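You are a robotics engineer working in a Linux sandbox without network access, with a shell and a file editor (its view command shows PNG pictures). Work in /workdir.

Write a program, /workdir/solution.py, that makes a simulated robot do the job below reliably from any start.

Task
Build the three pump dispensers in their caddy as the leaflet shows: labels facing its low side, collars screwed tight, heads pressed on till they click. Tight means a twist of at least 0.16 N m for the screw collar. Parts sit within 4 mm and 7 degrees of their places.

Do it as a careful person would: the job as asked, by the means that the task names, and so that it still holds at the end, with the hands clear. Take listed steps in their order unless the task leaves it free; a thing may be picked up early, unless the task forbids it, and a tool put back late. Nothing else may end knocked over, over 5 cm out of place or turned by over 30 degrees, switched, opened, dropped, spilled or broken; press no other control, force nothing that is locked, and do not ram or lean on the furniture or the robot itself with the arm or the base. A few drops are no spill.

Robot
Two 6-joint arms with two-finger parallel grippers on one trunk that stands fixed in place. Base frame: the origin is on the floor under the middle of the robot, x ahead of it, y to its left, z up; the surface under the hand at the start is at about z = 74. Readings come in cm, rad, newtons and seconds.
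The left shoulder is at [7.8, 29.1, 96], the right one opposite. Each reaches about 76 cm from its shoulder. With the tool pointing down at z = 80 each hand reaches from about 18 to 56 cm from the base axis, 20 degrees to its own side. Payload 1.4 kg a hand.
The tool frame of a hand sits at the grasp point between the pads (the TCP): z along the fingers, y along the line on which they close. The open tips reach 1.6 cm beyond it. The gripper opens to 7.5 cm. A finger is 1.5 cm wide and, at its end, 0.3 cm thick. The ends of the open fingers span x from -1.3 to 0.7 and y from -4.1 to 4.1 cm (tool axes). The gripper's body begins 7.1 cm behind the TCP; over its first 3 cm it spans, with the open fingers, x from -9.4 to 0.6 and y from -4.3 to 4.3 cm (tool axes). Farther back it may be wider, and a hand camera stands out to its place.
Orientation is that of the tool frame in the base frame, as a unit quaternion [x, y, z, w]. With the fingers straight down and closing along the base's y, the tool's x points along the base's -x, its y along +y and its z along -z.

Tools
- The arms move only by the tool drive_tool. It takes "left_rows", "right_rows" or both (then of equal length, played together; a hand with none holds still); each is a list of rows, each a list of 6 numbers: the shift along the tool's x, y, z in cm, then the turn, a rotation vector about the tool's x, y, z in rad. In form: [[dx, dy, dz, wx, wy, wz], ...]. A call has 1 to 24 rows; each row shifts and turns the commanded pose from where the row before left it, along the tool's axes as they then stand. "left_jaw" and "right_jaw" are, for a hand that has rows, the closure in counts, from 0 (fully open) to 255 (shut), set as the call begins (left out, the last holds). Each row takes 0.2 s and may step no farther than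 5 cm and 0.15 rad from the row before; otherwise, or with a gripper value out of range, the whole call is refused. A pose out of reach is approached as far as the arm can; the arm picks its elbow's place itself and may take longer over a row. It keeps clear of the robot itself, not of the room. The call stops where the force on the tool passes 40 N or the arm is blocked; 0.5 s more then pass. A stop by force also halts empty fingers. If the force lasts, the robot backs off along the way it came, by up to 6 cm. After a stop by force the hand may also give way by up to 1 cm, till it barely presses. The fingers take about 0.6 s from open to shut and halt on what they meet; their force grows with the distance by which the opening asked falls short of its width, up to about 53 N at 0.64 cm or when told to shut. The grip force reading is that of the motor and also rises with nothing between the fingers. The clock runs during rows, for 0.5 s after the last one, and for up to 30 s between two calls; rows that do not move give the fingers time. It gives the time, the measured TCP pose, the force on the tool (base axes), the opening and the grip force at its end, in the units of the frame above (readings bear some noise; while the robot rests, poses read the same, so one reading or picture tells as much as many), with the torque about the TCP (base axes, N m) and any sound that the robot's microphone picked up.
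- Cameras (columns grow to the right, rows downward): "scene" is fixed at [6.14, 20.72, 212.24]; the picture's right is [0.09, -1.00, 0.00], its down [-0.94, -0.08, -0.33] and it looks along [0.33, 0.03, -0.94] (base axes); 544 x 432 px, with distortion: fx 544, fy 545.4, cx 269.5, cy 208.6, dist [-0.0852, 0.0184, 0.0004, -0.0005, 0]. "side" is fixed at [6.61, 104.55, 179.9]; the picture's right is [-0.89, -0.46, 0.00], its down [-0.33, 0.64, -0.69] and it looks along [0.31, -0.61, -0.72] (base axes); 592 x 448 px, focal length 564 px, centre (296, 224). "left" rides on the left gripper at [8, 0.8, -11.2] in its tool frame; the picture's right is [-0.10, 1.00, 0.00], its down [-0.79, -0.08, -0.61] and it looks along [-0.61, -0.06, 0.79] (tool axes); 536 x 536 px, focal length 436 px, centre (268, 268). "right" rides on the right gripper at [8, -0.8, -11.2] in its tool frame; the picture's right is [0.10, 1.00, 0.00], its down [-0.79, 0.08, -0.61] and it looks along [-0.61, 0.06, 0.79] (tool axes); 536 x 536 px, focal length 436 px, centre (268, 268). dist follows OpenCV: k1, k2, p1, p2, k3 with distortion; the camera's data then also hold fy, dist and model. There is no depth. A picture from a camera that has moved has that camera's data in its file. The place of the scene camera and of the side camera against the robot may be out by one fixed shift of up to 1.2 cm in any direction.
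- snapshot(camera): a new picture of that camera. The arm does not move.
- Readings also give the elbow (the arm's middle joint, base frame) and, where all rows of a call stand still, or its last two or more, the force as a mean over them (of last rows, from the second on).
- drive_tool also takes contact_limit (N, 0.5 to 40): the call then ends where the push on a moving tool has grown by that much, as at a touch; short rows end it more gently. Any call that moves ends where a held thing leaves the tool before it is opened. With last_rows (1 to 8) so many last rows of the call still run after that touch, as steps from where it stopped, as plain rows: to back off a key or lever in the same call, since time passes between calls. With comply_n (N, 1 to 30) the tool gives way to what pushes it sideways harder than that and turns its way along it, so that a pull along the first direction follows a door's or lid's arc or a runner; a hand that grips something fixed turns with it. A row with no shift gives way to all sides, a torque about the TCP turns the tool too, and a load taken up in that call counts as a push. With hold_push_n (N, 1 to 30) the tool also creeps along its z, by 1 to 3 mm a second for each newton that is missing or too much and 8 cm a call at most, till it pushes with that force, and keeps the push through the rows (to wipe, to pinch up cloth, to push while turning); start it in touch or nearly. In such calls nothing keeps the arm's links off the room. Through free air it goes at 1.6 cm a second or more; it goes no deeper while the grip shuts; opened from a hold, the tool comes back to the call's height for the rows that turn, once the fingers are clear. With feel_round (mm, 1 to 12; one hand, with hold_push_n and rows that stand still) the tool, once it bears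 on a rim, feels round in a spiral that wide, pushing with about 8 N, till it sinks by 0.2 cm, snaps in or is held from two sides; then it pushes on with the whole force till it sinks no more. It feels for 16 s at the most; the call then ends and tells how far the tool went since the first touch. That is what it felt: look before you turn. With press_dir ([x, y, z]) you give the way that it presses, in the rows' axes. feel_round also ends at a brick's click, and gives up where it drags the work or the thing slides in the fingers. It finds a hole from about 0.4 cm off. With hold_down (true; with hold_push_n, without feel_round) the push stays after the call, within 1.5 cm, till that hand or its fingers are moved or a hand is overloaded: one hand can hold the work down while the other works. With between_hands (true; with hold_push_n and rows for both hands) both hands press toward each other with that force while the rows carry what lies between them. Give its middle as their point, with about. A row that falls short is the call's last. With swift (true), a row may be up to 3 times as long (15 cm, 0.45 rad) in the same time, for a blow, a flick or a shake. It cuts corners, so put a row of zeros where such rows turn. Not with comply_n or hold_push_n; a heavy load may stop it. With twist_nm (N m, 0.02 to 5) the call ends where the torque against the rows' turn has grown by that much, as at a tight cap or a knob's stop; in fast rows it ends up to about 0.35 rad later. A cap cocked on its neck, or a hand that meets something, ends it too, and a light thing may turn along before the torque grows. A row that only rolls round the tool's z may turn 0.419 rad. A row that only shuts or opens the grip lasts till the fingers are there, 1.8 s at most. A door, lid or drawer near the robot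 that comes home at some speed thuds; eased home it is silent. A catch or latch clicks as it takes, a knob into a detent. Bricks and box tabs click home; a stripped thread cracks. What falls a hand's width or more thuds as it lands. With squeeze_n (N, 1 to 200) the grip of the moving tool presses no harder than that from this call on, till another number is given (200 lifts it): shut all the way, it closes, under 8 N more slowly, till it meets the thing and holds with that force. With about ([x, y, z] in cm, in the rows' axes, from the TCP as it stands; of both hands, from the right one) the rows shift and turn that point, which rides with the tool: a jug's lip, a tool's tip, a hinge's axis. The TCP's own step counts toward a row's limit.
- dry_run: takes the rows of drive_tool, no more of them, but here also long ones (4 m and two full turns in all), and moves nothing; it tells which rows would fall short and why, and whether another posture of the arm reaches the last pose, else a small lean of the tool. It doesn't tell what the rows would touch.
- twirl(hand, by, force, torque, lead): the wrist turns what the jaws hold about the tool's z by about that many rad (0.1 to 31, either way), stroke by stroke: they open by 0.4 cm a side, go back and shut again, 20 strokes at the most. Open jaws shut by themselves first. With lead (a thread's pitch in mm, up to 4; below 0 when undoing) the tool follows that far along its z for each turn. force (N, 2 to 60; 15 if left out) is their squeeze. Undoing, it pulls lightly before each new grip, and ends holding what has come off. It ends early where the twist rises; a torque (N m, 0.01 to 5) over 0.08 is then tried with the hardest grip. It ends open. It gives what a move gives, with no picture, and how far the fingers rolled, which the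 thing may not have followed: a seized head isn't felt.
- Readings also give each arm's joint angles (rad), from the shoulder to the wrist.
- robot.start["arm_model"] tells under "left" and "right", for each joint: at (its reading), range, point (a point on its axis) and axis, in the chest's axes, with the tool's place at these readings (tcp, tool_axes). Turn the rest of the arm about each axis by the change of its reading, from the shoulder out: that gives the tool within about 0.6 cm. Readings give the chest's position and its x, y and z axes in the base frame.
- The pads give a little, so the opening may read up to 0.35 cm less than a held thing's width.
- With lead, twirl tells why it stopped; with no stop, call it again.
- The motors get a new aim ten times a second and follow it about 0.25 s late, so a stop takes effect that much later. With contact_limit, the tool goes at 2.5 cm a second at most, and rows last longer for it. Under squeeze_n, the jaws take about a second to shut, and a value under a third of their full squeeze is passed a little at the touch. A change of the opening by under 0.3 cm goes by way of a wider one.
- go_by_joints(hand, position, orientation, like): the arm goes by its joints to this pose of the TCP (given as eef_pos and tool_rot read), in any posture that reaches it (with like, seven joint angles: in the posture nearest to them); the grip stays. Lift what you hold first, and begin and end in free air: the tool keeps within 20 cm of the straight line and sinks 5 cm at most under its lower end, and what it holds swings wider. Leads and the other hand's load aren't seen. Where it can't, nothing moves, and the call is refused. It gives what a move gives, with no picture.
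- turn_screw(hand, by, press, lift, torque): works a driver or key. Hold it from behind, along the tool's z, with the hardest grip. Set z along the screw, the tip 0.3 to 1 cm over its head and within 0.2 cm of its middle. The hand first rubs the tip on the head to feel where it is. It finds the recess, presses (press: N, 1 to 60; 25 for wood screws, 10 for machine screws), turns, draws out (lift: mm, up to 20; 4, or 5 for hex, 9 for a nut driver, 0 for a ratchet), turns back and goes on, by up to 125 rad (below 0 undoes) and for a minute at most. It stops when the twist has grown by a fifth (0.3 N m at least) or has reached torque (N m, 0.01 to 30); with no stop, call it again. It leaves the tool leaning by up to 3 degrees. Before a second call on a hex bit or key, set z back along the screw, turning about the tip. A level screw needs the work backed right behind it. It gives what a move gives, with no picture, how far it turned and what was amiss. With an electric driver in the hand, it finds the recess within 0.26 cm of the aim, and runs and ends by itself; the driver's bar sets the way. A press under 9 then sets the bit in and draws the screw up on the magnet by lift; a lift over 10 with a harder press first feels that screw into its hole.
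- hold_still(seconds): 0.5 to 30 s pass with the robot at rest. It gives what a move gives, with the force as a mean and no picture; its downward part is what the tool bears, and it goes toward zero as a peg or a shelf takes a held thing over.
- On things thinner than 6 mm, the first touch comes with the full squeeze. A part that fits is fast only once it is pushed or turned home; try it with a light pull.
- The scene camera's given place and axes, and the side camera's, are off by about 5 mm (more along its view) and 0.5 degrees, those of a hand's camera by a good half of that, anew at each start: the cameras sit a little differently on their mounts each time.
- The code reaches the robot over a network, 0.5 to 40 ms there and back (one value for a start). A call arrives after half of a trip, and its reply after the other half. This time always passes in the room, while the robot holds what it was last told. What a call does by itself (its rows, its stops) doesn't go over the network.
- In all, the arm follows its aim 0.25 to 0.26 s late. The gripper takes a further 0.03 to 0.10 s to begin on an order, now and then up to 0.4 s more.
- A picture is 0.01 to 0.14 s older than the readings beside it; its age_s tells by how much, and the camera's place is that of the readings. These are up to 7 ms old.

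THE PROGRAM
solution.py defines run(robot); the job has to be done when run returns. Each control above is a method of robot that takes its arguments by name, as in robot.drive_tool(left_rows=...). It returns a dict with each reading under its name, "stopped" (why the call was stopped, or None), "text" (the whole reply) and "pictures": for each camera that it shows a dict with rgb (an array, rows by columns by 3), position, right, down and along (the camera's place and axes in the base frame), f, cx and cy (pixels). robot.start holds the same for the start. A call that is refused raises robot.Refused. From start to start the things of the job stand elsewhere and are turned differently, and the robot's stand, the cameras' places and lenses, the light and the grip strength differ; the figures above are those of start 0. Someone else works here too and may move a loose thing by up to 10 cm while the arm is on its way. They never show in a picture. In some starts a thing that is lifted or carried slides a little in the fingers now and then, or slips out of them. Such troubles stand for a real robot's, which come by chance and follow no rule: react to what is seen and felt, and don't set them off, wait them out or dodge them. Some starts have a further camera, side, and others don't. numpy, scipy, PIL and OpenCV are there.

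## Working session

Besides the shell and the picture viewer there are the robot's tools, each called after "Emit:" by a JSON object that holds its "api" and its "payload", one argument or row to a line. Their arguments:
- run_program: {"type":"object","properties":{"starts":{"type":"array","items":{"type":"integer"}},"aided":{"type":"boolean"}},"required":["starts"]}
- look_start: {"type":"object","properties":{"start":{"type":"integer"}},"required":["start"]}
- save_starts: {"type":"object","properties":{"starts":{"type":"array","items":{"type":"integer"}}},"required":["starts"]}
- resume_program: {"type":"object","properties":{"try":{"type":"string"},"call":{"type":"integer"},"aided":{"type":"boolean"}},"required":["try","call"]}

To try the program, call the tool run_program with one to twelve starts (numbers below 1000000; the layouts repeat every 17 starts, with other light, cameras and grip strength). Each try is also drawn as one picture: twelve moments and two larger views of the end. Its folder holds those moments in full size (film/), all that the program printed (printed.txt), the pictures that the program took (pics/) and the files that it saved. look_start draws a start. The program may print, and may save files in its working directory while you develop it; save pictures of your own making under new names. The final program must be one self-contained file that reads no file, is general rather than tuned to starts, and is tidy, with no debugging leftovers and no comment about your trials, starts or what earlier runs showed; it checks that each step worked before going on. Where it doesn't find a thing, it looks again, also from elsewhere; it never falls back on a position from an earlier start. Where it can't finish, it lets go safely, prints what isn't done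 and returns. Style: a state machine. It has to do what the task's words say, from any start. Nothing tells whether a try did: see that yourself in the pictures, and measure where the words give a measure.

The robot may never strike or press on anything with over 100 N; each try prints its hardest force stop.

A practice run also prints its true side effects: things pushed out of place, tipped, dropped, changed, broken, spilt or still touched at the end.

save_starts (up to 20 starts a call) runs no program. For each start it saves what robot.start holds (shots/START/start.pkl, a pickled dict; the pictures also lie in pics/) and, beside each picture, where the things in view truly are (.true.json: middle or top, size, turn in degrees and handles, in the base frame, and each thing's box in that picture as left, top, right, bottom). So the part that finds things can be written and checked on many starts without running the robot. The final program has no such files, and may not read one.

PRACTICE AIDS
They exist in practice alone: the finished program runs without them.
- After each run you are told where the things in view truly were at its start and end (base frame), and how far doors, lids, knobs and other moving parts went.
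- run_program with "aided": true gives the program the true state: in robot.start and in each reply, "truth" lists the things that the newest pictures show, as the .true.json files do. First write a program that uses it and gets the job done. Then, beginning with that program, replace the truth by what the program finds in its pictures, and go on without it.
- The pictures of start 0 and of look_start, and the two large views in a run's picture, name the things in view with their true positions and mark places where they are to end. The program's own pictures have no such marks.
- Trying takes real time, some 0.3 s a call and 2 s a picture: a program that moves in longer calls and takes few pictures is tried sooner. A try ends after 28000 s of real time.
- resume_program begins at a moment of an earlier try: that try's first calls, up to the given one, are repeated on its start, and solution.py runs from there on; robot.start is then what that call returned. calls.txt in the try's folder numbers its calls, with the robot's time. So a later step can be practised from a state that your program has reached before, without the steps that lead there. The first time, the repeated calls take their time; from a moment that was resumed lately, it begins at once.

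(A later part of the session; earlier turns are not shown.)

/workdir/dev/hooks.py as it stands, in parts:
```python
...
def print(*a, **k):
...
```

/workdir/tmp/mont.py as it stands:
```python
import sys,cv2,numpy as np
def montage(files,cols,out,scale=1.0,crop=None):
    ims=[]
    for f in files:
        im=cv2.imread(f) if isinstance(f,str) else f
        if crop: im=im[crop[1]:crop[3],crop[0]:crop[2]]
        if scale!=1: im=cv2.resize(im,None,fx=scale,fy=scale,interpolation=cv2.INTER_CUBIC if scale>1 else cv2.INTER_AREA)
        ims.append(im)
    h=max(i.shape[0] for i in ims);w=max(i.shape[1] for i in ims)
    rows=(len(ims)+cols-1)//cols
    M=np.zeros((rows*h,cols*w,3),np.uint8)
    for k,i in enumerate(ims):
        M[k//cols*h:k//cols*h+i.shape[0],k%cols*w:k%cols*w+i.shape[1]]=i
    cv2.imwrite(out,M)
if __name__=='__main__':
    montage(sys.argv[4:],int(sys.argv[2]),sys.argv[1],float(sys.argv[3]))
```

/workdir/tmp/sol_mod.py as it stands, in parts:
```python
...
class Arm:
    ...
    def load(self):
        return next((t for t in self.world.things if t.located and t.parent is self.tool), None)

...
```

```bash
cd /workdir; cat tmp/L.sh; for s in 17 19 21 23 28 31 32 33 22 26 27 29; do echo "--- $s"; grep -E "PRINT|TEXT|Traceback|END" runs/017_start$s/log.txt | cut -c1-170 | head -22; done
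```

```text
#!/bin/bash
# L.sh run from to
awk -v a=$2 -v b=$3 '{n=substr($1,2)+0} /^\[/{on=(n>=a&&n<=b)} on' /workdir/runs/$1/log.txt | sed -E 's/ [0-9]+s\]/]/; s/  +/ /g; s/\[ /[/g' | cut -c1-${4:-190}
--- 17
[512 1819s] PRINT collar of the blue bottle: a pose is out of reach of the right arm
[514 1821s] PRINT collar of the blue bottle: a pose is out of reach of the right arm
[522 1852s] PRINT collar of the blue bottle: a pose is out of reach of the right arm
[537 1899s] TEXT stopped in row 11 (right hand): the arm was blocked (forearm on something outside); the commanded pose is now the measured one ['the right wrist leant on
[550 1935s] TEXT None ['the right wrist leant on something, up to 5 N']
[551 1936s] TEXT None ['the right wrist leant on something, up to 5 N']
[552 1937s] TEXT None ['the right wrist leant on something, up to 5 N']
[554 1941s] TEXT stopped in row 10 (right hand): the arm was blocked; the commanded pose is now the measured one ['the right wrist leant on something, up to 31 N', 'stopp
[572 2005s] PRINT collar of the blue bottle: the collar is no longer where it was
[589 2055s] TEXT stopped in row 8 (right hand): the arm was blocked; the commanded pose is now the measured one ['the right wrist leant on something, up to 27 N', 'stoppe
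[602 2092s] TEXT None ['the right wrist leant on something, up to 18 N']
[621 2144s] TEXT stopped in row 23 (right hand): the arm was blocked; the commanded pose is now the measured one ['the right wrist leant on something, up to 18 N', 'stopp
[630 2175s] TEXT None ['the right wrist leant on something, up to 8 N']
[640 2190s] TEXT stopped in row 22 (right hand): the arm was blocked; the commanded pose is now the measured one ['the right wrist leant on something, up to 17 N', 'stopp
[649 2219s] TEXT None ['the right wrist leant on something, up to 7 N']
[652 2224s] PRINT collar of the blue bottle: the collar is no longer where it was
[667 2263s] TEXT stopped in row 8 (right hand): the arm was blocked; the commanded pose is now the measured one ['the right wrist leant on something, up to 29 N', 'stoppe
[668 2264s] TEXT stopped in row 1 (right hand): the arm was blocked; the commanded pose is now the measured one ['the right wrist leant on something, up to 11 N', 'stoppe
[685 2303s] TEXT stopped in row 21 (right hand): the arm was blocked (hand on something outside); the commanded pose is now the measured one ['the right wrist leant on so
[703 2370s] PRINT collar of the blue bottle: the collar is no longer where it was
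[743 2478s] TEXT None ['heard: snap']
[778 2612s] TEXT None ['heard: snap']
--- 19
[258 849s] TEXT stopped in row 12 (right hand): the held thing left the tool; the commanded pose is now the measured one ['stopped in row 12 (right hand): the held thing 
[258 849s] Traceback (most recent call last):
[258 849s] PRINT pump of the brown bottle: the pump slipped out of the right hand
[287 940s] PRINT pump of the brown bottle: it missed its way in
[397 1338s] PRINT pump of the blue bottle: found nothing to go on with
[412 1382s] PRINT pump of the blue bottle: the right arm is held back
[482 1670s] PRINT pump of the blue bottle: found nothing to go on with
[567 2014s] PRINT pump of the blue bottle: found nothing to go on with
[806 2893s] TEXT None ['heard: snap']
[838 3000s] TEXT None ['heard: snap']
[844 3013s] PRINT Not done: pump of the blue bottle, collar of the blue bottle, head of the blue bottle.
[844 3013s] END cpu 393
--- 21
[642 2297s] TEXT None ['heard: snap']
[672 2390s] TEXT None ['heard: snap']
[692 2479s] PRINT head of the blue bottle: no hand can take it
[694 2505s] PRINT head of the blue bottle: no hand can take it
[696 2535s] PRINT head of the blue bottle: no hand can take it
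[698 2577s] PRINT head of the blue bottle: no hand can take it
[700 2600s] PRINT head of the blue bottle: no hand can take it
[702 2622s] PRINT head of the blue bottle: no hand can take it
[704 2648s] PRINT head of the blue bottle: no hand can take it
[706 2675s] PRINT head of the blue bottle: no hand can take it
[708 2696s] PRINT head of the blue bottle: no hand can take it
[710 2723s] PRINT head of the blue bottle: no hand can take it
[712 2744s] PRINT head of the blue bottle: no hand can take it
[714 2767s] PRINT head of the blue bottle: no hand can take it
[716 2786s] PRINT head of the blue bottle: no hand can take it
[718 2806s] PRINT head of the blue bottle: no hand can take it
[718 2806s] PRINT Not done: head of the blue bottle.
[718 2806s] END cpu 344
--- 23
[90 328s] PRINT blue bottle: a pose is out of reach of the left arm
[95 353s] PRINT blue bottle: no hand can take it
[97 383s] PRINT blue bottle: no hand can take it
[99 411s] PRINT blue bottle: no hand can take it
[101 444s] PRINT blue bottle: no hand can take it
[103 470s] PRINT blue bottle: no hand can take it
[111 521s] PRINT blue bottle: a pose is out of reach of the left arm
[116 544s] PRINT blue bottle: no hand can take it
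[118 568s] PRINT blue bottle: no hand can take it
[120 589s] PRINT blue bottle: no hand can take it
[122 610s] PRINT blue bottle: no hand can take it
[124 633s] PRINT blue bottle: no hand can take it
[126 654s] PRINT blue bottle: no hand can take it
[128 673s] PRINT blue bottle: no hand can take it
[128 673s] PRINT Not done: blue bottle, seal of the green bottle, seal of the brown bottle, seal of the blue bottle, pump of the green bottle, pump of the brown bottle, p
[128 673s] END cpu 172
--- 28
[670 2428s] TEXT None ['heard: snap']
[701 2531s] TEXT None ['heard: snap']
[723 2660s] PRINT head of the blue bottle: found no free way for the right arm
[723 2665s] PRINT head of the blue bottle: found no free way for the right arm
[723 2673s] PRINT head of the blue bottle: found no free way for the right arm
[723 2682s] PRINT head of the blue bottle: found no free way for the right arm
[762 2853s] TEXT None ['heard: snap']
[768 2866s] PRINT All three dispensers are built.
[768 2866s] END cpu 277
--- 31
[644 2311s] TEXT None ['heard: snap']
[680 2416s] TEXT None ['heard: snap']
[686 2436s] PRINT head of the blue bottle: no hand can take it
[688 2450s] PRINT head of the blue bottle: no hand can take it
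[690 2464s] PRINT head of the blue bottle: no hand can take it
[692 2485s] PRINT head of the blue bottle: no hand can take it
[694 2501s] PRINT head of the blue bottle: no hand can take it
[696 2516s] PRINT head of the blue bottle: no hand can take it
[698 2537s] PRINT head of the blue bottle: no hand can take it
[700 2552s] PRINT head of the blue bottle: no hand can take it
[702 2569s] PRINT head of the blue bottle: no hand can take it
[704 2587s] PRINT head of the blue bottle: no hand can take it
[706 2611s] PRINT head of the blue bottle: no hand can take it
[708 2637s] PRINT head of the blue bottle: no hand can take it
[710 2652s] PRINT head of the blue bottle: no hand can take it
[712 2666s] PRINT head of the blue bottle: no hand can take it
[712 2666s] PRINT Not done: head of the blue bottle.
[712 2667s] END cpu 263
--- 32
[677 2392s] TEXT None ['heard: snap']
[736 2629s] TEXT None ['heard: snap']
[807 2844s] TEXT None ['heard: snap']
[813 2860s] PRINT All three dispensers are built.
[813 2860s] END cpu 242
--- 33
[529 1878s] PRINT collar of the blue bottle: the collar is no longer where it was
[718 2517s] TEXT None ['heard: snap']
[778 2754s] TEXT None ['heard: snap']
[815 2882s] TEXT None ['heard: snap']
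[821 2900s] PRINT All three dispensers are built.
[821 2900s] END cpu 278
--- 22
[57 239s] PRINT brown bottle: found no free way for the left arm
[219 755s] PRINT pump of the green bottle: it missed its way in
[461 1648s] PRINT collar of the brown bottle: it caught on the rim
[690 2560s] TEXT None ['heard: snap']
[713 2685s] PRINT head of the brown bottle: found no free way for the right arm
[713 2695s] PRINT head of the brown bottle: found no free way for the right arm
[713 2702s] PRINT head of the brown bottle: found no free way for the right arm
[713 2707s] PRINT head of the brown bottle: found no free way for the right arm
[713 2712s] PRINT head of the brown bottle: found no free way for the right arm
[713 2717s] PRINT head of the brown bottle: found no free way for the right arm
[713 2723s] PRINT head of the brown bottle: found no free way for the right arm
[713 2729s] PRINT head of the brown bottle: found no free way for the right arm
[713 2736s] PRINT head of the brown bottle: found no free way for the right arm
[713 2744s] PRINT head of the brown bottle: found no free way for the right arm
[713 2753s] PRINT head of the brown bottle: found no free way for the right arm
[713 2753s] PRINT Not done: head of the brown bottle, head of the blue bottle.
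[713 2754s] END cpu 287
--- 26
[641 2297s] PRINT head of the green bottle: the head is no longer where it was
[677 2408s] TEXT None ['heard: snap']
[707 2519s] TEXT None ['heard: snap']
[766 2750s] TEXT None ['heard: snap']
[772 2768s] PRINT All three dispensers are built.
[772 2768s] END cpu 232
--- 27
[34 180s] PRINT green bottle: the fingers did not close on the head
[54 237s] PRINT green bottle: the fingers did not close on the head
[73 283s] PRINT green bottle: the fingers did not close on the head
[93 329s] PRINT green bottle: the fingers did not close on the head
[112 368s] PRINT green bottle: the fingers did not close on the head
[132 425s] PRINT green bottle: the fingers did not close on the head
[152 470s] PRINT green bottle: the fingers did not close on the head
[162 496s] TEXT stopped in row 24 (left hand): the arm was blocked (hand on something outside); the commanded pose is now the measured one ['stopped in row 24 (left hand)
[163 499s] TEXT stopped in row 8 (left hand): the force on the tool passed its limit at 40 N (the readings are from after the stop); the commanded pose is now the measure
[164 504s] TEXT stopped in row 18 (left hand): the arm was blocked (hand on something outside); the commanded pose is now the measured one ['stopped in row 18 (left hand)
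[164 504s] PRINT green bottle: the left arm was stopped: stopped in row 18 (left hand): the arm was blocked (hand on something outside); the commanded pose is now the mea
[165 506s] TEXT stopped in row 4 (left hand): the force on the tool passed its limit at 58 N (the readings are from after the stop); the commanded pose is now the measure
[167 509s] TEXT stopped in row 4 (left hand): the force on the tool passed its limit at 51 N (the readings are from after the stop); the commanded pose is now the measure
[168 511s] TEXT stopped in row 5 (left hand): the force on the tool passed its limit at 50 N (the readings are from after the stop); the commanded pose is now the measure
[169 513s] TEXT stopped in row 5 (left hand): the force on the tool passed its limit at 49 N (the readings are from after the stop); the commanded pose is now the measure
[169 513s] PRINT green bottle: the left arm was stopped: stopped in row 5 (left hand): the force on the tool passed its limit at 49 N (the readings are from after the sto
[172 534s] TEXT stopped (left hand): the force on the tool passed its limit at 48 N (the readings are from after the stop); the commanded pose is now the measured one ['s
[172 537s] PRINT green bottle: found no free way for the left arm
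[174 560s] PRINT green bottle: found no free way for the left arm
[176 584s] PRINT green bottle: found no free way for the left arm
[188 647s] PRINT green bottle: got no clear view of the caddy
[227 810s] Traceback (most recent call last):
--- 29
[71 272s] TEXT stopped in row 7 (left hand): the held thing left the tool; the commanded pose is now the measured one ['stopped in row 7 (left hand): the held thing left 
[71 272s] Traceback (most recent call last):
[71 272s] PRINT brown bottle: the brown slipped out of the left hand
[158 556s] TEXT stopped in row 14 (left hand): the held thing left the tool; the commanded pose is now the measured one ['heard: thud', 'stopped in row 14 (left hand): th
[158 556s] Traceback (most recent call last):
[158 556s] PRINT seal of the green bottle: the seal slipped out of the left hand
[351 1632s] TEXT None ['heard: thud']
[352 1635s] TEXT None ['heard: thud, thud, thud']
[359 1657s] PRINT seal of the blue bottle: got no clear view of the seal
[429 1919s] PRINT seal of the blue bottle: found nothing to go on with
[457 1991s] PRINT pump of the green bottle: it missed its way in
[769 3004s] TEXT None ['heard: snap']
[801 3086s] TEXT None ['heard: snap']
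[807 3098s] PRINT Not done: seal of the blue bottle, pump of the blue bottle, collar of the blue bottle, head of the blue bottle.
[807 3098s] END cpu 554
```

```bash
cd /workdir && tmp/L.sh 017_start33 690 725 170; echo; tmp/L.sh 017_start33 795 822 170
```

```text
[690] settle 4 calls err 1.11 [-0.04 0.03 0.09]
[690] == release collar of the blue bottle 
[692] jaws (4.66,) 4.66 0.2
[694] look left 0.4s fin0.99 fin0.93 blu0.97 col0.91 hea1.00 pum0.77
[694] blue true [47.5 32.5 81.3] yaw -178.0 tilt 0 err [-0.13 0.01 -0.01] dyaw 0.3 lean 0.4 Q0.97/0.41 
[694] caddy true [39.6 32.4 77.1] yaw 0.0 tilt 0 err [-0.08 0.02 0.01] dyaw 0.5 lean 0.1
[694] == verify collar of the blue bottle 
[694] == choose collar of the blue bottle 
[695] look scene 0.4s cad0.46 col0.48
[696] look side 0.4s 
[696] == approach head of the green bottle left cost 0.79 tilt 10 [51.23 40.51 74.01] 
[697] jaws (4.8,) 4.86 0.1
[699] look left 0.5s fin0.99 fin0.99 blu1.00 hea0.83
[699] head true [52.8 40. 75.1] yaw 73.0 tilt 0 err [-0.1 0.03 0.01] dyaw -0.0 lean 0.1 Q0.83/1.00 
[699] == grasp head of the green bottle 
[700] settle 0 calls err 0.68 [0.08 0.16 0.11]
[701] look left 0.3s fin1.00 fin0.99 hea0.82
[701] head true [52.8 40. 75.1] yaw 73.0 tilt 0 err [-0.11 0.04 0.01] dyaw -0.1 lean 0.1 Q0.82/1.00 
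[702] settle 0 calls err 0.83 [0.02 -0.03 0.11]
[703] jaws (0, 45) 2.34 43.5
[705] look left 0.7s hea0.41
[705] head true [52.6 39.5 77.2] yaw 61.0 tilt 1 err [-0.01 0.35 -0.06] dyaw 11.8 lean 0.3 Q0.41/0.74 inhand [0.12 -0. 0.04] [-0. -0. 0.]
[705] == align head of the green bottle 
[707] look left 2.5s gre0.92 blu0.77 cad0.93 bro0.89 col0.47 col1.00 col0.98 hea0.71 pum0.81 pum0.87
[707] head true [31.4 31.1 96.2] yaw -11.0 tilt 2 err [0.29 -0.03 0.01] dyaw 11.9 lean 1.0 Q0.71/0.53 inhand [0.13 -0. 0.03] [0. -0. 0.2]
[707] green true [31.6 32.5 81.3] yaw -179.0 tilt 0 err [-0.04 0. 0.01] dyaw 0.0 lean 0.2
[709] look left 1.9s gre0.88 blu0.73 cad0.99 col1.00 col0.94 hea0.49
[709] head true [31.4 30.9 93.7] yaw -11.0 tilt 0 err [0.25 0.02 -0.02] dyaw 11.6 lean 0.5 Q0.49/0.64 inhand [0.14 -0. 0.02] [0. -0. 0.2]
[709] green true [31.6 32.5 81.3] yaw -179.0 tilt 0 err [-0.05 0.03 0.01] dyaw 0.2 lean 0.2
[709] == thread head of the green bottle 
[709] == centre head of the green bottle 
[711] settle 2 calls err 0.83 [-0. -0.02 0.1 ]
[712] look left 1.7s gre0.87 blu0.77 cad1.00 col1.00 col0.94 hea0.46
[712] head true [31.2 30.9 93.5] yaw -12.0 tilt 0 err [0.32 0.06 -0.08] dyaw 11.5 lean 0.8 Q0.46/0.63 inhand [0.14 -0. 0.01] [0. -0. 0.2]
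[712] green true [31.6 32.5 81.3] yaw -179.0 tilt 0 err [-0.04 0.04 0.01] dyaw 0.3 lean 0.2
[715] settle 3 calls err 1.62 [-0.01 0.06 0.11]
[715] == work_in head of the green bottle 
[716] st F [1.5, -0.2, 5.1] M [0.0, 0.04, 0.02] lag [-32 6 21 -27 -14 -32] open 2.34 off 0.14 0.69 
[716] == press head of the green bottle 
[717] st F [0.5, 0.2, 8.2] M [-0.02, -0.03, 0.0] lag [-32 39 37 8 8 -24] open 2.34 off 0.10 0.48 
[718] TEXT None ['heard: snap']
[718] st F [0.4, -1.3, 11.0] M [-0.03, -0.02, 0.0] lag [-30 39 51 -15 14 -33] open 2.34 off 0.07 0.01 
[718] == release head of the green bottle 
[720] jaws (3.94,) 3.96 0.0
[722] look left 2.8s fin1.00 fin1.00 gre0.86 blu0.64 cad0.91 bro0.91 col0.85 col1.00 col0.97 hea1.00
[722] head true [31.4 31. 91.7] yaw -12.0 tilt 0 err [-0.11 -0.04 0.05] dyaw 0.4 lean 2.0 Q1.00/0.80 
[722] green true [31.6 32.5 81.3] yaw -179.0 tilt 0 err [-0.04 0.01 0.01] dyaw 0.3 lean 0.2
[722] == verify head of the green bottle 
[722] == choose head of the green bottle 
[723] look scene 0.4s 
[724] look side 0.4s 
[724] == approach head of the brown bottle right cost 4.21 tilt 40 [55.09 -18.5 73.99] RELAY [35.34 4.77 74. ] 

[796] settle 5 calls err 1.64 [0.15 0.1 0.14]
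[797] jaws (0, 45) 2.36 44.0
[799] look left 0.8s rac0.46 hea0.38
[799] head true [49.4 2.5 76.8] yaw 126.0 tilt 9 err [-3.07 -1.02 0.21] dyaw 155.2 lean 0.7 Q0.38/0.56 inhand [-0.09 -0. -0.05] [-0. -0. 0.1]
[799] == align head of the blue bottle 
[801] look left 1.8s blu0.77 cad0.99 bro0.89 col0.90 col0.98 hea0.98
[801] head true [42.4 27.3 96.7] yaw -174.0 tilt 31 err [-0.15 -3. 1.27] dyaw 159.4 lean 22.0 Q-1.00/0.40 inhand [-0.09 -0. -0.05] [-0. -0. 0.1]
[801] blue true [47.5 32.5 81.3] yaw -178.0 tilt 0 err [-0.15 -0.01 0.01] dyaw 0.2 lean 0.3
[803] look left 1.3s col1.00 hea0.82 pum0.98
[803] head true [46.8 34.1 94.9] yaw -155.0 tilt 10 err [0.49 -3.2 0.29] dyaw 155.1 lean 1.3 Q-1.00/0.55 inhand [-0.09 -0. -0.05] [-0. -0. 0.1]
[803] blue true [47.5 32.5 81.3] yaw -178.0 tilt 0 err [-0.16 -0.01 0.01] dyaw 0.2 lean 0.3
[805] look left 1.1s col0.95 hea0.35 hea0.78 pum0.96
[805] head true [46.7 34.5 93.4] yaw -155.0 tilt 9 err [0.46 -3.38 0.25] dyaw 155.2 lean 0.8 Q0.35/0.55 inhand [-0.1 0. -0.04] [-0. -0.1 0.1]
[805] blue true [47.5 32.5 81.3] yaw -178.0 tilt 0 err [-0.16 -0.12 0.01] dyaw 0.2 lean 0.3
[805] == thread head of the blue bottle 
[805] == centre head of the blue bottle 
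[807] settle 2 calls err 1.07 [0.03 -0.08 -0.11]
[808] look left 1.3s blu1.00 col1.00 hea0.45 hea0.86 pum1.00
[808] head true [46.9 34.1 92.9] yaw -156.0 tilt 10 err [0.48 -3.3 0.28] dyaw 155.3 lean 1.1 Q0.45/0.56 inhand [-0.11 0. -0.04] [-0. -0.1 0.1]
[808] blue true [47.5 32.5 81.3] yaw -178.0 tilt 0 err [-0.15 -0.13 0.01] dyaw -1.0 lean 0.3
[811] settle 3 calls err 1.72 [-0.01 0.11 0.09]
[811] == work_in head of the blue bottle 
[812] st F [0.3, -1.3, 2.9] M [0.01, 0.04, -0.02] lag [-12 -17 41 -44 -22 -34] open 2.36 off 0.21 1.00 
[813] st F [1.7, -0.8, 2.8] M [0.01, 0.02, 0.02] lag [-22 -16 39 -42 -36 -39] open 2.36 off 0.25 0.67 
[813] == press head of the blue bottle 
[814] st F [-0.2, -0.8, 10.1] M [0.1, -0.06, 0.04] lag [-16 52 45 28 -73 -27] open 2.36 off 0.26 0.58 
[815] TEXT None ['heard: snap']
[815] st F [1.4, -0.2, 12.8] M [0.16, -0.1, -0.02] lag [-22 65 57 42 -102 -27] open 2.36 off 0.30 0.11 
[815] == release head of the blue bottle 
[817] jaws (3.96,) 3.94 0.1
[819] look left 1.4s fin0.97 fin0.99 col0.77 hea0.55 hea0.89
[819] head true [46.6 33.9 91.7] yaw -156.0 tilt 6 err [0.64 -3.08 0.11] dyaw 154.8 lean 0.9 Q0.55/1.00 
[819] blue true [47.3 32.5 81.3] yaw 177.0 tilt 0 err [0.04 -0.13 0.01] dyaw 3.9 lean 0.3
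[819] == verify head of the blue bottle 
[819] == choose head of the blue bottle 
[819] == finish 
[821] PRINT All three dispensers are built.
[821] head true [46.6 33.9 91.7] yaw -156.0 tilt 6 err [0.73 -3.05 0.01] dyaw 154.8 lean 0.3
[821] END cpu 278
```

```bash
cd /workdir && tmp/L.sh 017_start33 783 797 170; cd runs/017_start33; ls o07[89]* o080* o070*; python ../../tmp/mont.py ../../tmp/m.png 4 0.8 o0701_left.jpg o0705_left.jpg o0709_left.jpg o0722_left.jpg o0787_left.jpg o0790_left.jpg o0799_left.jpg o0819_left.jpg
```

```text
[783] look scene 0.4s 
[784] look side 0.4s 
[784] == approach head of the blue bottle left cost 1.45 tilt 40 [47.76 1.73 74. ] 
[785] jaws (4.8,) 4.85 0.0
[787] look left 0.3s fin1.00 fin0.99 rac0.98 hea0.48
[787] head true [47.9 3.3 75.1] yaw -176.0 tilt 0 err [-1.69 -1.88 -0. ] dyaw 97.0 lean 0.0 Q0.48/1.00 
[787] == grasp head of the blue bottle 
[789] settle 1 calls err 0.53 [0.1 -0.05 0.12]
[790] look left 0.3s fin0.88 fin0.99 rac0.55 hea0.40
[790] head true [48. 3.1 75.1] yaw 179.0 tilt 0 err [-1.78 -1.69 -0. ] dyaw 102.1 lean 0.0 Q0.40/1.00 
[796] settle 5 calls err 1.64 [0.15 0.1 0.14]
[797] jaws (0, 45) 2.36 44.0
o0701_left.jpg
o0705_left.jpg
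o0707_left.jpg
o0709_left.jpg
o0782_left.jpg
o0783_scene.jpg
o0784_side.jpg
o0787_left.jpg
o0790_left.jpg
o0799_left.jpg
o0801_left.jpg
o0803_left.jpg
o0805_left.jpg
o0808_left.jpg
```

View /workdir/tmp/m.png

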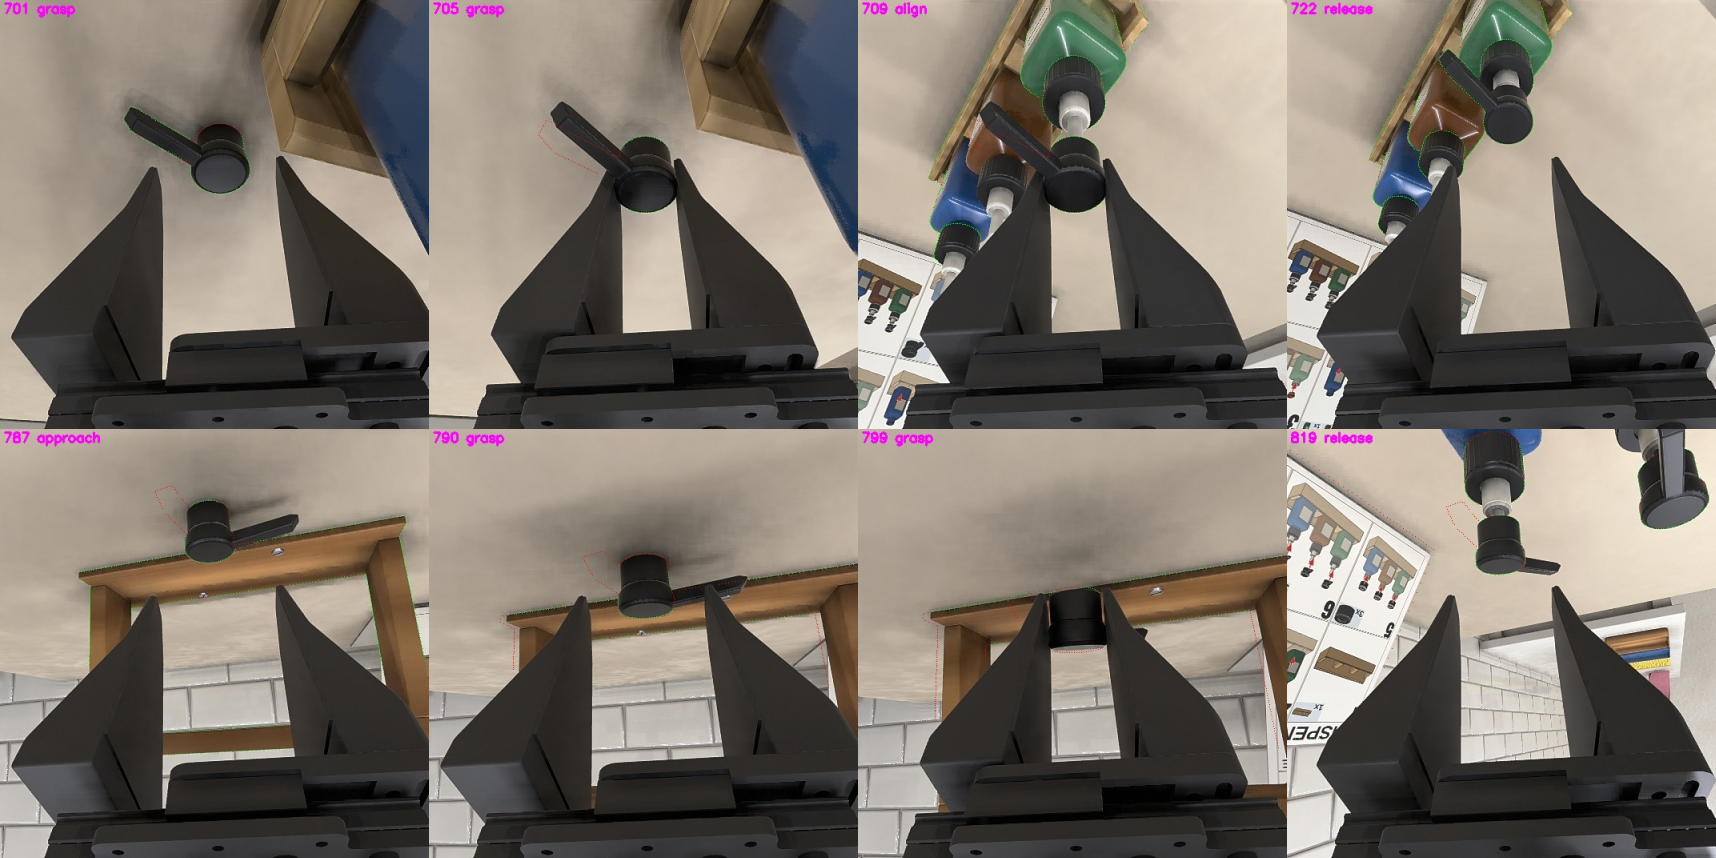

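```bash
cd /workdir && tmp/L.sh 017_start27 0 36 200; tmp/L.sh 017_start27 152 166 260; cd runs/017_start27; ls o00[0-3]* o015* o016*
```

```text
[0] == begin 
[0] look left 0.2s fin0.99 fin0.99
[0] look right 0.1s fin0.99 fin0.94
[0] look scene 5.1s 
[0] look side 3.6s 
[0] == survey 
[5] STAND from [35.16 35.28 74. ] caddy true [35.5 35.9 77.1] yaw 91.0 tilt 0 err [-0.42 -0.76 -0. ] dyaw 179.6 lean 0.0
[5] STAND from None collar true [33.9 18.9 75.1] yaw 57.0 tilt 0 err [-15.2 12.39 -0. ] dyaw 0.0 lean 0.0
[5] look scene 4.2s sea0.41 MISS collar
[6] STAND from [16.5 41.66 74. ] collar true [40.4 -14.5 75.1] yaw -34.0 tilt 0 err [-0.17 -0.74 -0. ] dyaw -0.0 lean 0.0
[6] STAND from None head true [19.2 30.8 75.1] yaw -8.0 tilt 0 err [-0.24 -0.66 -0. ] dyaw 0.7 lean 0.0
[6] look side 2.8s 
[9] STAND from [35.02 35.18 74. ] caddy true [35.5 35.9 77.1] yaw 91.0 tilt 0 err [-0.25 -1.38 -0. ] dyaw -0.1 lean 0.0
[9] STAND from None collar true [33.9 18.9 75.1] yaw 57.0 tilt 0 err [-0.33 -0.64 -0. ] dyaw 0.0 lean 0.0
[9] look left 2.3s fin0.97 fin1.00 sea0.95 sea1.00 cad0.96 rac0.97 col0.90 col1.00 hea1.00 hea1.00 pum0.92 vcad2.6
[11] look left 0.5s fin0.98 fin0.98 rac0.99 col1.00 pum0.90 pum0.94 pum0.88
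[14] look left 0.4s fin0.98 fin1.00 gre0.99 blu1.00 vgre3.0 vblu0.0
[16] look left 0.3s fin0.98 fin0.79 bro0.98 vbro3.0
[18] look left 0.4s fin0.95 fin1.00 gre0.99 blu0.88 sea0.87 vblu3.0
[18] == choose 
[19] look scene 3.8s MISS seal MISS caddy
[20] look side 0.6s 
[20] == approach green bottle left cost 1.13 tilt -30 [19.08 31.76 74. ] RELAY [40. 4.45 74. ] 
[21] jaws (4.8,) 4.8 0.0
[23] look left 0.3s fin0.99 fin0.98 hea0.97
[23] head true [19.2 30.8 75.1] yaw -8.0 tilt 0 err [-0.32 -0.57 0. ] dyaw 0.3 lean 0.0 Q0.97/1.00 
[23] == grasp green bottle 
[26] settle 2 calls err 7.54 [0.11 0.72 3.56]
[27] look left 0.2s fin0.79 fin0.97 hea0.80
[27] head true [19.2 30.8 75.1] yaw -8.0 tilt 0 err [-0.32 -0.57 0. ] dyaw 0.2 lean 0.0 Q0.80/1.00 
[33] settle 5 calls err 95.83 [0.06 0.41 13.39]
[34] jaws (0, 45) 0.02 0.1
[34] PRINT green bottle: the fingers did not close on the head
[34] head true [19.2 30.8 75.1] yaw -8.0 tilt 0 err [-0.32 -0.57 0. ] dyaw 0.2 lean 0.0
[34] == recover green bottle 
[36] jaws (4.02,) 4.0 0.2
[152] jaws (0, 45) 0.01 8.6
[152] PRINT green bottle: the fingers did not close on the head
[152] head true [19.2 30.8 75.1] yaw -8.0 tilt 0 err [-0.28 -0.54 0.01] dyaw 0.1 lean 0.0
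[152] == recover green bottle 
[154] jaws (4.02,) 3.97 0.1
[155] == choose green bottle 
[156] look scene 1.4s MISS seal MISS caddy
[157] look side 0.5s 
[157] == approach green bottle left cost 1.59 tilt 40 [53.71 70.55 74.01] 
[158] jaws (4.82,) 4.8 0.2
[160] look left 0.1s fin1.00 hea0.74
[160] green true [53.9 71.3 80.1] yaw 178.0 tilt 0 err [-0.19 -0.76 0.01] dyaw -0.7 lean 0.1 Q-1.00/-1.00 
[160] == grasp green bottle 
[162] TEXT stopped in row 24 (left hand): the arm was blocked (hand on something outside); the commanded pose is now the measured one ['stopped in row 24 (left hand): the arm was blocked (hand on something outside); the commanded pose is now the measured one']
[163] TEXT stopped in row 8 (left hand): the force on the tool passed its limit at 40 N (the readings are from after the stop); the commanded pose is now the measured one ['stopped in row 8 (left hand): the force on the tool passed its limit at 40 N (the readi
[164] TEXT stopped in row 18 (left hand): the arm was blocked (hand on something outside); the commanded pose is now the measured one ['stopped in row 18 (left hand): the arm was blocked (hand on something outside); the commanded pose is now the measured one']
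[164] PRINT green bottle: the left arm was stopped: stopped in row 18 (left hand): the arm was blocked (hand on something outside); the commanded pose is now the measured one
[164] green true [53.9 71.3 80.1] yaw 178.0 tilt 0 err [-0.19 -0.76 0.01] dyaw -0.7 lean 0.1
[164] == recover green bottle 
[165] TEXT stopped in row 4 (left hand): the force on the tool passed its limit at 58 N (the readings are from after the stop); the commanded pose is now the measured one ['stopped in row 4 (left hand): the force on the tool passed its limit at 58 N (the readi
[166] jaws (4.68,) 4.68 0.1
o0000_left.jpg
o0000_right.jpg
o0000_scene.jpg
o0000_side.jpg
o0005_scene.jpg
o0006_side.jpg
o0009_left.jpg
o0011_left.jpg
o0014_left.jpg
o0016_left.jpg
o0018_left.jpg
o0019_scene.jpg
o0020_side.jpg
o0023_left.jpg
o0027_left.jpg
o0038_scene.jpg
o0039_side.jpg
o0156_scene.jpg
o0157_side.jpg
o0160_left.jpg
```

```bash
cd /workdir/tmp && cat t_calls.py; python - <<'EOF'
from lib import *
f=open('../runs/017_start27/rec.pkl','rb');pickle.load(f);n=0
while n<165:
    name,k,r=pickle.load(f);n+=1
    if 21<=n<=42 or n>=154:
        if name=='snapshot':continue
        rows=np.array(k.get('left_rows',[[0]*6]))
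        print(n,name,len(rows),'sum',rows.sum(0),'pos',r['left_eef_pos'],'q',r['left_joint angles'],'F',r['left_force'],'t',r['t'])
        if n in (22,24,25,28): print(r['text'][:1500])
EOF
```

```text
import sys,pickle; sys.path.insert(0,'/workdir/tmp')
from lib import *
import numpy as np
np.set_printoptions(precision=3,suppress=True,linewidth=200)
run,a,b,side=sys.argv[1],int(sys.argv[2]),int(sys.argv[3]),sys.argv[4]
f=open('/workdir/runs/%s/rec.pkl'%run,'rb'); pickle.load(f); n=0
ev=open('/workdir/runs/%s/events.pkl'%run,'rb'); lags={}
try:
    while 1:
        e=pickle.load(ev)
        if e[2]=='update' and e[3]==side: lags[e[0]]=e[5]
except EOFError: pass
try:
    while 1:
        name,k,r=pickle.load(f); n+=1
        if a<=n<=b and name!='snapshot':
            print(n,name,len(k.get(side+'_rows',[])),r[side+'_eef_pos'],np.delete(r[side+'_joint angles'],2),'lag',lags.get(n),r[side+'_force'])
        if n>b: break
except EOFError: pass
21 drive_tool 2 sum [0. 0. 0. 0. 0. 0.] pos [45.02, 54.33, 97.41] q [-0.539, 0.606, 0.0, 1.054, 1.141, 1.686, 0.253] F [-1.7, -1.0, 0.3] t 72.7
22 drive_tool 15 sum [29.43  9.22 17.76  0.08  0.8  -0.2 ] pos [19.78, 35.46, 80.43] q [-0.667, 0.421, 0.0, 2.313, 0.845, 1.389, 0.284] F [0.5, 0.8, -0.4] t 76.4
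t: 76.4
left_eef_pos: [19.78, 35.46, 80.43]
left_tool_rot: [-0.462, 0.855, -0.128, -0.195]
left_force: [0.5, 0.8, -0.4]
left_moment: [0.01, 0.03, -0.02]
left_opening: 4.8
left_grip_force: 0.1
left_joint angles: [-0.667, 0.421, 0.0, 2.313, 0.845, 1.389, 0.284]
left_elbow: [15.86, 37.92, 120.27]
right_eef_pos: [-9.58, -56.13, 110.22]
right_tool_rot: [0.844, 0.479, -0.213, 0.115]
right_force: [0.3, -1.3, -0.9]
right_moment: [0.06, -0.02, -0.02]
right_opening: 7.52
right_grip_force: 0.0
right_joint angles: [-2.101, -0.059, 0.0, 1.41, 1.302, 1.585, 0.003]
right_elbow: [5.99, -30.79, 122.6]
left joints allow a turn about the tool's z of: [2.269, -0.175]
chest position: [-0.01, 0.01, 96.0]
chest axes: [[1.0, 0.0, 0.0], [0.0, 1.0, 0.0], [0.0, 0.0, 1.0]]
24 drive_tool 4 sum [ 0.11  0.04  4.52 -0.01  0.05 -0.04] pos [19.57, 35.17, 79.5] q [-0.663, 0.452, 0.0, 2.33, 0.803, 1.386, 0.286] F [-0.3, 0.1, -0.1] t 77.6
t: 77.6
left_eef_pos: [19.57, 35.17, 79.5]
left_tool_rot: [-0.462, 0.855, -0.129, -0.197]
left_force: [-0.3, 0.1, -0.1]
left_moment: [-0.02, 0.05, -0.02]
left_opening: 4.8
left_grip_force: 0.0
left_joint angles: [-0.663, 0.452, 0.0, 2.33, 0.803, 1.386, 0.286]
left_elbow: [16.68, 38.24, 119.87]
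left hand out of reach, approached as far as the arm can: row 1 (row 1: the arm would meet the robot's body; short by 0.4 cm and 0.017 rad)
right_eef_pos: [-9.59, -56.13, 110.22]
right_tool_rot: [0.844, 0.479, -0.213, 0.115]
right_force: [-0.8, -0.7, 0.4]
right_moment: [0.02, -0.02, 0.02]
right_opening: 7.52
right_grip_force: 0.0
right_joint angles: [-2.101, -0.059, 0.0, 1.412, 1.302, 1.585, 0.003]
right_elbow: [5.99, -30.79, 122.6]
left joints allow a turn about the tool's z of: [1.92, 0.0]
chest position: [-0.01, 0.01, 96.0]
chest axes: [[1.0, 0.0, 0.0], [0.0, 1.0, 0.0], [0.0, 0.0, 1.0]]
25 drive_tool 3 sum [ 0.49 -0.08  0.48  0.    0.01 -0.  ] pos [19.55, 35.02, 79.52] q [-0.66, 0.452, 0.0, 2.332, 0.805, 1.382, 0.29] F [0.2, 0.3, -0.5] t 78.5
t: 78.5
left_eef_pos: [19.55, 35.02, 79.52]
left_tool_rot: [-0.462, 0.854, -0.131, -0.2]
left_force: [0.2, 0.3, -0.5]
left_moment: [0.0, -0.05, -0.05]
left_opening: 4.8
left_grip_force: 0.0
left_joint angles: [-0.66, 0.452, 0.0, 2.332, 0.805, 1.382, 0.29]
left_elbow: [16.57, 38.21, 119.7]
left hand out of reach, approached as far as the arm can: row 2 (row 2: the arm would meet the robot's body; short by 1.1 cm and 0.017 rad)
right_eef_pos: [-9.59, -56.12, 110.22]
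right_tool_rot: [0.844, 0.479, -0.213, 0.115]
right_force: [-0.9, -1.1, 0.6]
right_moment: [0.0, -0.02, -0.01]
right_opening: 7.52
right_grip_force: 0.1
right_joint angles: [-2.101, -0.059, 0.0, 1.412, 1.302, 1.585, 0.003]
right_elbow: [5.99, -30.79, 122.6]
left joints allow a turn about the tool's z of: [2.094, 0.0]
chest position: [-0.01, 0.01, 96.0]
chest axes: [[1.0, 0.0, 0.0], [0.0, 1.0, 0.0], [0.0, 0.0, 1.0]]
26 drive_tool 3 sum [ 0.24 -0.09  0.23  0.    0.01 -0.  ] pos [19.42, 34.75, 80.03] q [-0.656, 0.44, 0.0, 2.332, 0.829, 1.379, 0.291] F [0.6, 1.1, 0.2] t 79.4
28 drive_tool 9 sum [ 0.02 -0.05  1.73  0.    0.01 -0.  ] pos [19.45, 34.54, 80.87] q [-0.646, 0.412, 0.0, 2.327, 0.864, 1.375, 0.293] F [-0.7, -0.5, 0.9] t 81.5
t: 81.5
left_eef_pos: [19.45, 34.54, 80.87]
left_tool_rot: [-0.458, 0.854, -0.133, -0.207]
left_force: [-0.7, -0.5, 0.9]
left_moment: [0.02, 0.03, -0.02]
left_opening: 4.8
left_grip_force: 0.1
left_joint angles: [-0.646, 0.412, 0.0, 2.327, 0.864, 1.375, 0.293]
left_elbow: [15.87, 37.49, 119.86]
left hand out of reach, approached as far as the arm can: row 6 (row 6: the arm would meet the robot's body; short by 0.6 cm and 0.0 rad)
right_eef_pos: [-9.59, -56.12, 110.23]
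right_tool_rot: [0.844, 0.479, -0.213, 0.115]
right_force: [-0.7, -0.2, 0.6]
right_moment: [0.03, -0.03, 0.03]
right_opening: 7.52
right_grip_force: 0.0
right_joint angles: [-2.101, -0.059, 0.0, 1.412, 1.302, 1.585, 0.003]
right_elbow: [5.99, -30.79, 122.6]
left joints allow a turn about the tool's z of: [2.094, 0.0]
chest position: [-0.01, 0.01, 96.0]
chest axes: [[1.0, 0.0, 0.0], [0.0, 1.0, 0.0], [0.0, 0.0, 1.0]]
29 drive_tool 3 sum [ 0.96  0.21  0.17 -0.    0.01  0.  ] pos [18.97, 34.11, 81.88] q [-0.642, 0.393, 0.0, 2.325, 0.918, 1.375, 0.295] F [0.4, -0.8, -0.2] t 82.4
30 drive_tool 3 sum [ 0.35 -0.02  0.16  0.    0.01 -0.  ] pos [19.46, 34.37, 83.18] q [-0.642, 0.365, 0.0, 2.288, 0.981, 1.37, 0.295] F [0.4, 1.7, -0.6] t 83.4
31 drive_tool 3 sum [ 0.74  0.14  0.11  0.    0.01 -0.  ] pos [19.45, 34.31, 84.65] q [-0.641, 0.337, 0.0, 2.264, 1.054, 1.368, 0.293] F [0.8, 1.2, -0.8] t 84.3
32 drive_tool 3 sum [ 0.71  0.1   0.1   0.01  0.01 -0.01] pos [19.59, 34.28, 86.44] q [-0.641, 0.304, 0.0, 2.227, 1.138, 1.363, 0.293] F [0.5, 1.3, -0.9] t 85.2
33 drive_tool 3 sum [ 0.94  0.25  0.07  0.    0.01 -0.01] pos [18.63, 33.29, 87.7] q [-0.634, 0.281, 0.0, 2.239, 1.203, 1.354, 0.295] F [-1.7, 0.0, -0.5] t 86.1
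34 drive_tool 2 sum [0. 0. 0. 0. 0. 0.] pos [18.8, 33.39, 87.36] q [-0.634, 0.278, 0.0, 2.246, 1.18, 1.353, 0.295] F [0.3, 0.6, -0.7] t 88.3
35 drive_tool 3 sum [  2.36  -1.87 -10.81  -0.04   0.07   0.02] pos [22.41, 35.84, 94.1] q [-0.627, 0.283, 0.0, 1.922, 1.496, 1.349, 0.29] F [-1.2, -1.6, -0.6] t 89.4
36 drive_tool 2 sum [0. 0. 0. 0. 0. 0.] pos [22.2, 35.7, 94.35] q [-0.627, 0.288, 0.0, 1.918, 1.513, 1.349, 0.29] F [-1.8, -0.7, -1.5] t 90.6
37 drive_tool 17 sum [-4.42  1.09  6.15  0.02 -0.08 -0.04] pos [22.2, 35.7, 94.35] q [-0.627, 0.288, 0.0, 1.918, 1.513, 1.349, 0.29] F [-1.3, -0.8, -0.2] t 91.3
40 drive_tool 2 sum [0. 0. 0. 0. 0. 0.] pos [22.28, 35.72, 94.35] q [-0.625, 0.29, 0.0, 1.915, 1.515, 1.349, 0.29] F [-1.8, -0.5, -0.1] t 102.5
41 drive_tool 10 sum [-0.42  0.38  0.67 -0.01  0.   -0.02] pos [22.28, 35.72, 94.35] q [-0.625, 0.29, 0.0, 1.915, 1.515, 1.349, 0.29] F [-1.7, -0.9, -0.5] t 103.2
154 drive_tool 2 sum [0. 0. 0. 0. 0. 0.] pos [16.13, 30.65, 92.4] q [-0.644, 0.457, 0.0, 2.197, 1.513, 1.323, 0.358] F [0.0, -0.9, 0.5] t 245.5
155 drive_tool 18 sum [-11.35  -3.08   3.98   0.25  -0.58   0.14] pos [17.49, 32.35, 87.89] q [-0.677, 0.44, 0.0, 2.215, 1.29, 1.332, 0.342] F [1.6, 0.4, -0.1] t 247.7
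158 drive_tool 2 sum [0. 0. 0. 0. 0. 0.] pos [17.57, 32.42, 87.76] q [-0.677, 0.433, 0.0, 2.218, 1.279, 1.332, 0.342] F [0.2, 0.0, -0.4] t 251.6
159 drive_tool 21 sum [-47.4   -7.99  -6.07   0.04  -1.14   0.51] pos [18.12, 32.95, 90.51] q [-0.677, 0.562, 0.0, 2.08, 1.492, 1.332, 0.323] F [-0.2, -0.7, 0.7] t 253.0
161 drive_tool 24 sum [51.87  3.17 -2.16 -0.1   1.37 -0.38] pos [18.0, 32.85, 90.89] q [-0.677, 0.564, 0.0, 2.08, 1.51, 1.332, 0.321] F [-1.2, -0.8, 0.5] t 254.0
162 drive_tool 24 sum [-35.57  -4.1   -0.36   0.28  -1.2    0.21] pos [29.19, 49.84, 80.57] q [-0.827, 0.813, 0.0, 1.539, 1.152, 1.381, 0.108] F [-0.5, 0.8, 4.2] t 259.6
163 drive_tool 24 sum [-23.4   -7.21  11.75  -0.2   -0.76   0.16] pos [27.6, 41.55, 76.49] q [-0.513, 1.016, 0.0, 1.55, 1.257, 1.632, 0.361] F [-0.1, 0.6, 0.7] t 261.5
164 drive_tool 24 sum [-31.4   -2.81   7.     0.31  -1.13   0.21] pos [31.57, 46.03, 75.36] q [-0.557, 1.117, 0.0, 1.29, 1.292, 1.597, 0.084] F [2.5, 0.9, 4.5] t 265.6
165 drive_tool 4 sum [ 2.28 -3.46 15.88 -0.2   0.23 -0.03] pos [31.47, 45.43, 75.57] q [-0.503, 1.121, 0.0, 1.292, 1.311, 1.688, 0.159] F [0.3, 0.1, 0.9] t 266.9
```

```bash
cd /workdir/runs/017_start27; python ../../tmp/mont.py ../../tmp/m.png 3 1.0 o0019_scene.jpg o0020_side.jpg o0023_left.jpg o0027_left.jpg o0039_side.jpg o0160_left.jpg
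```

```text
(no output)
```

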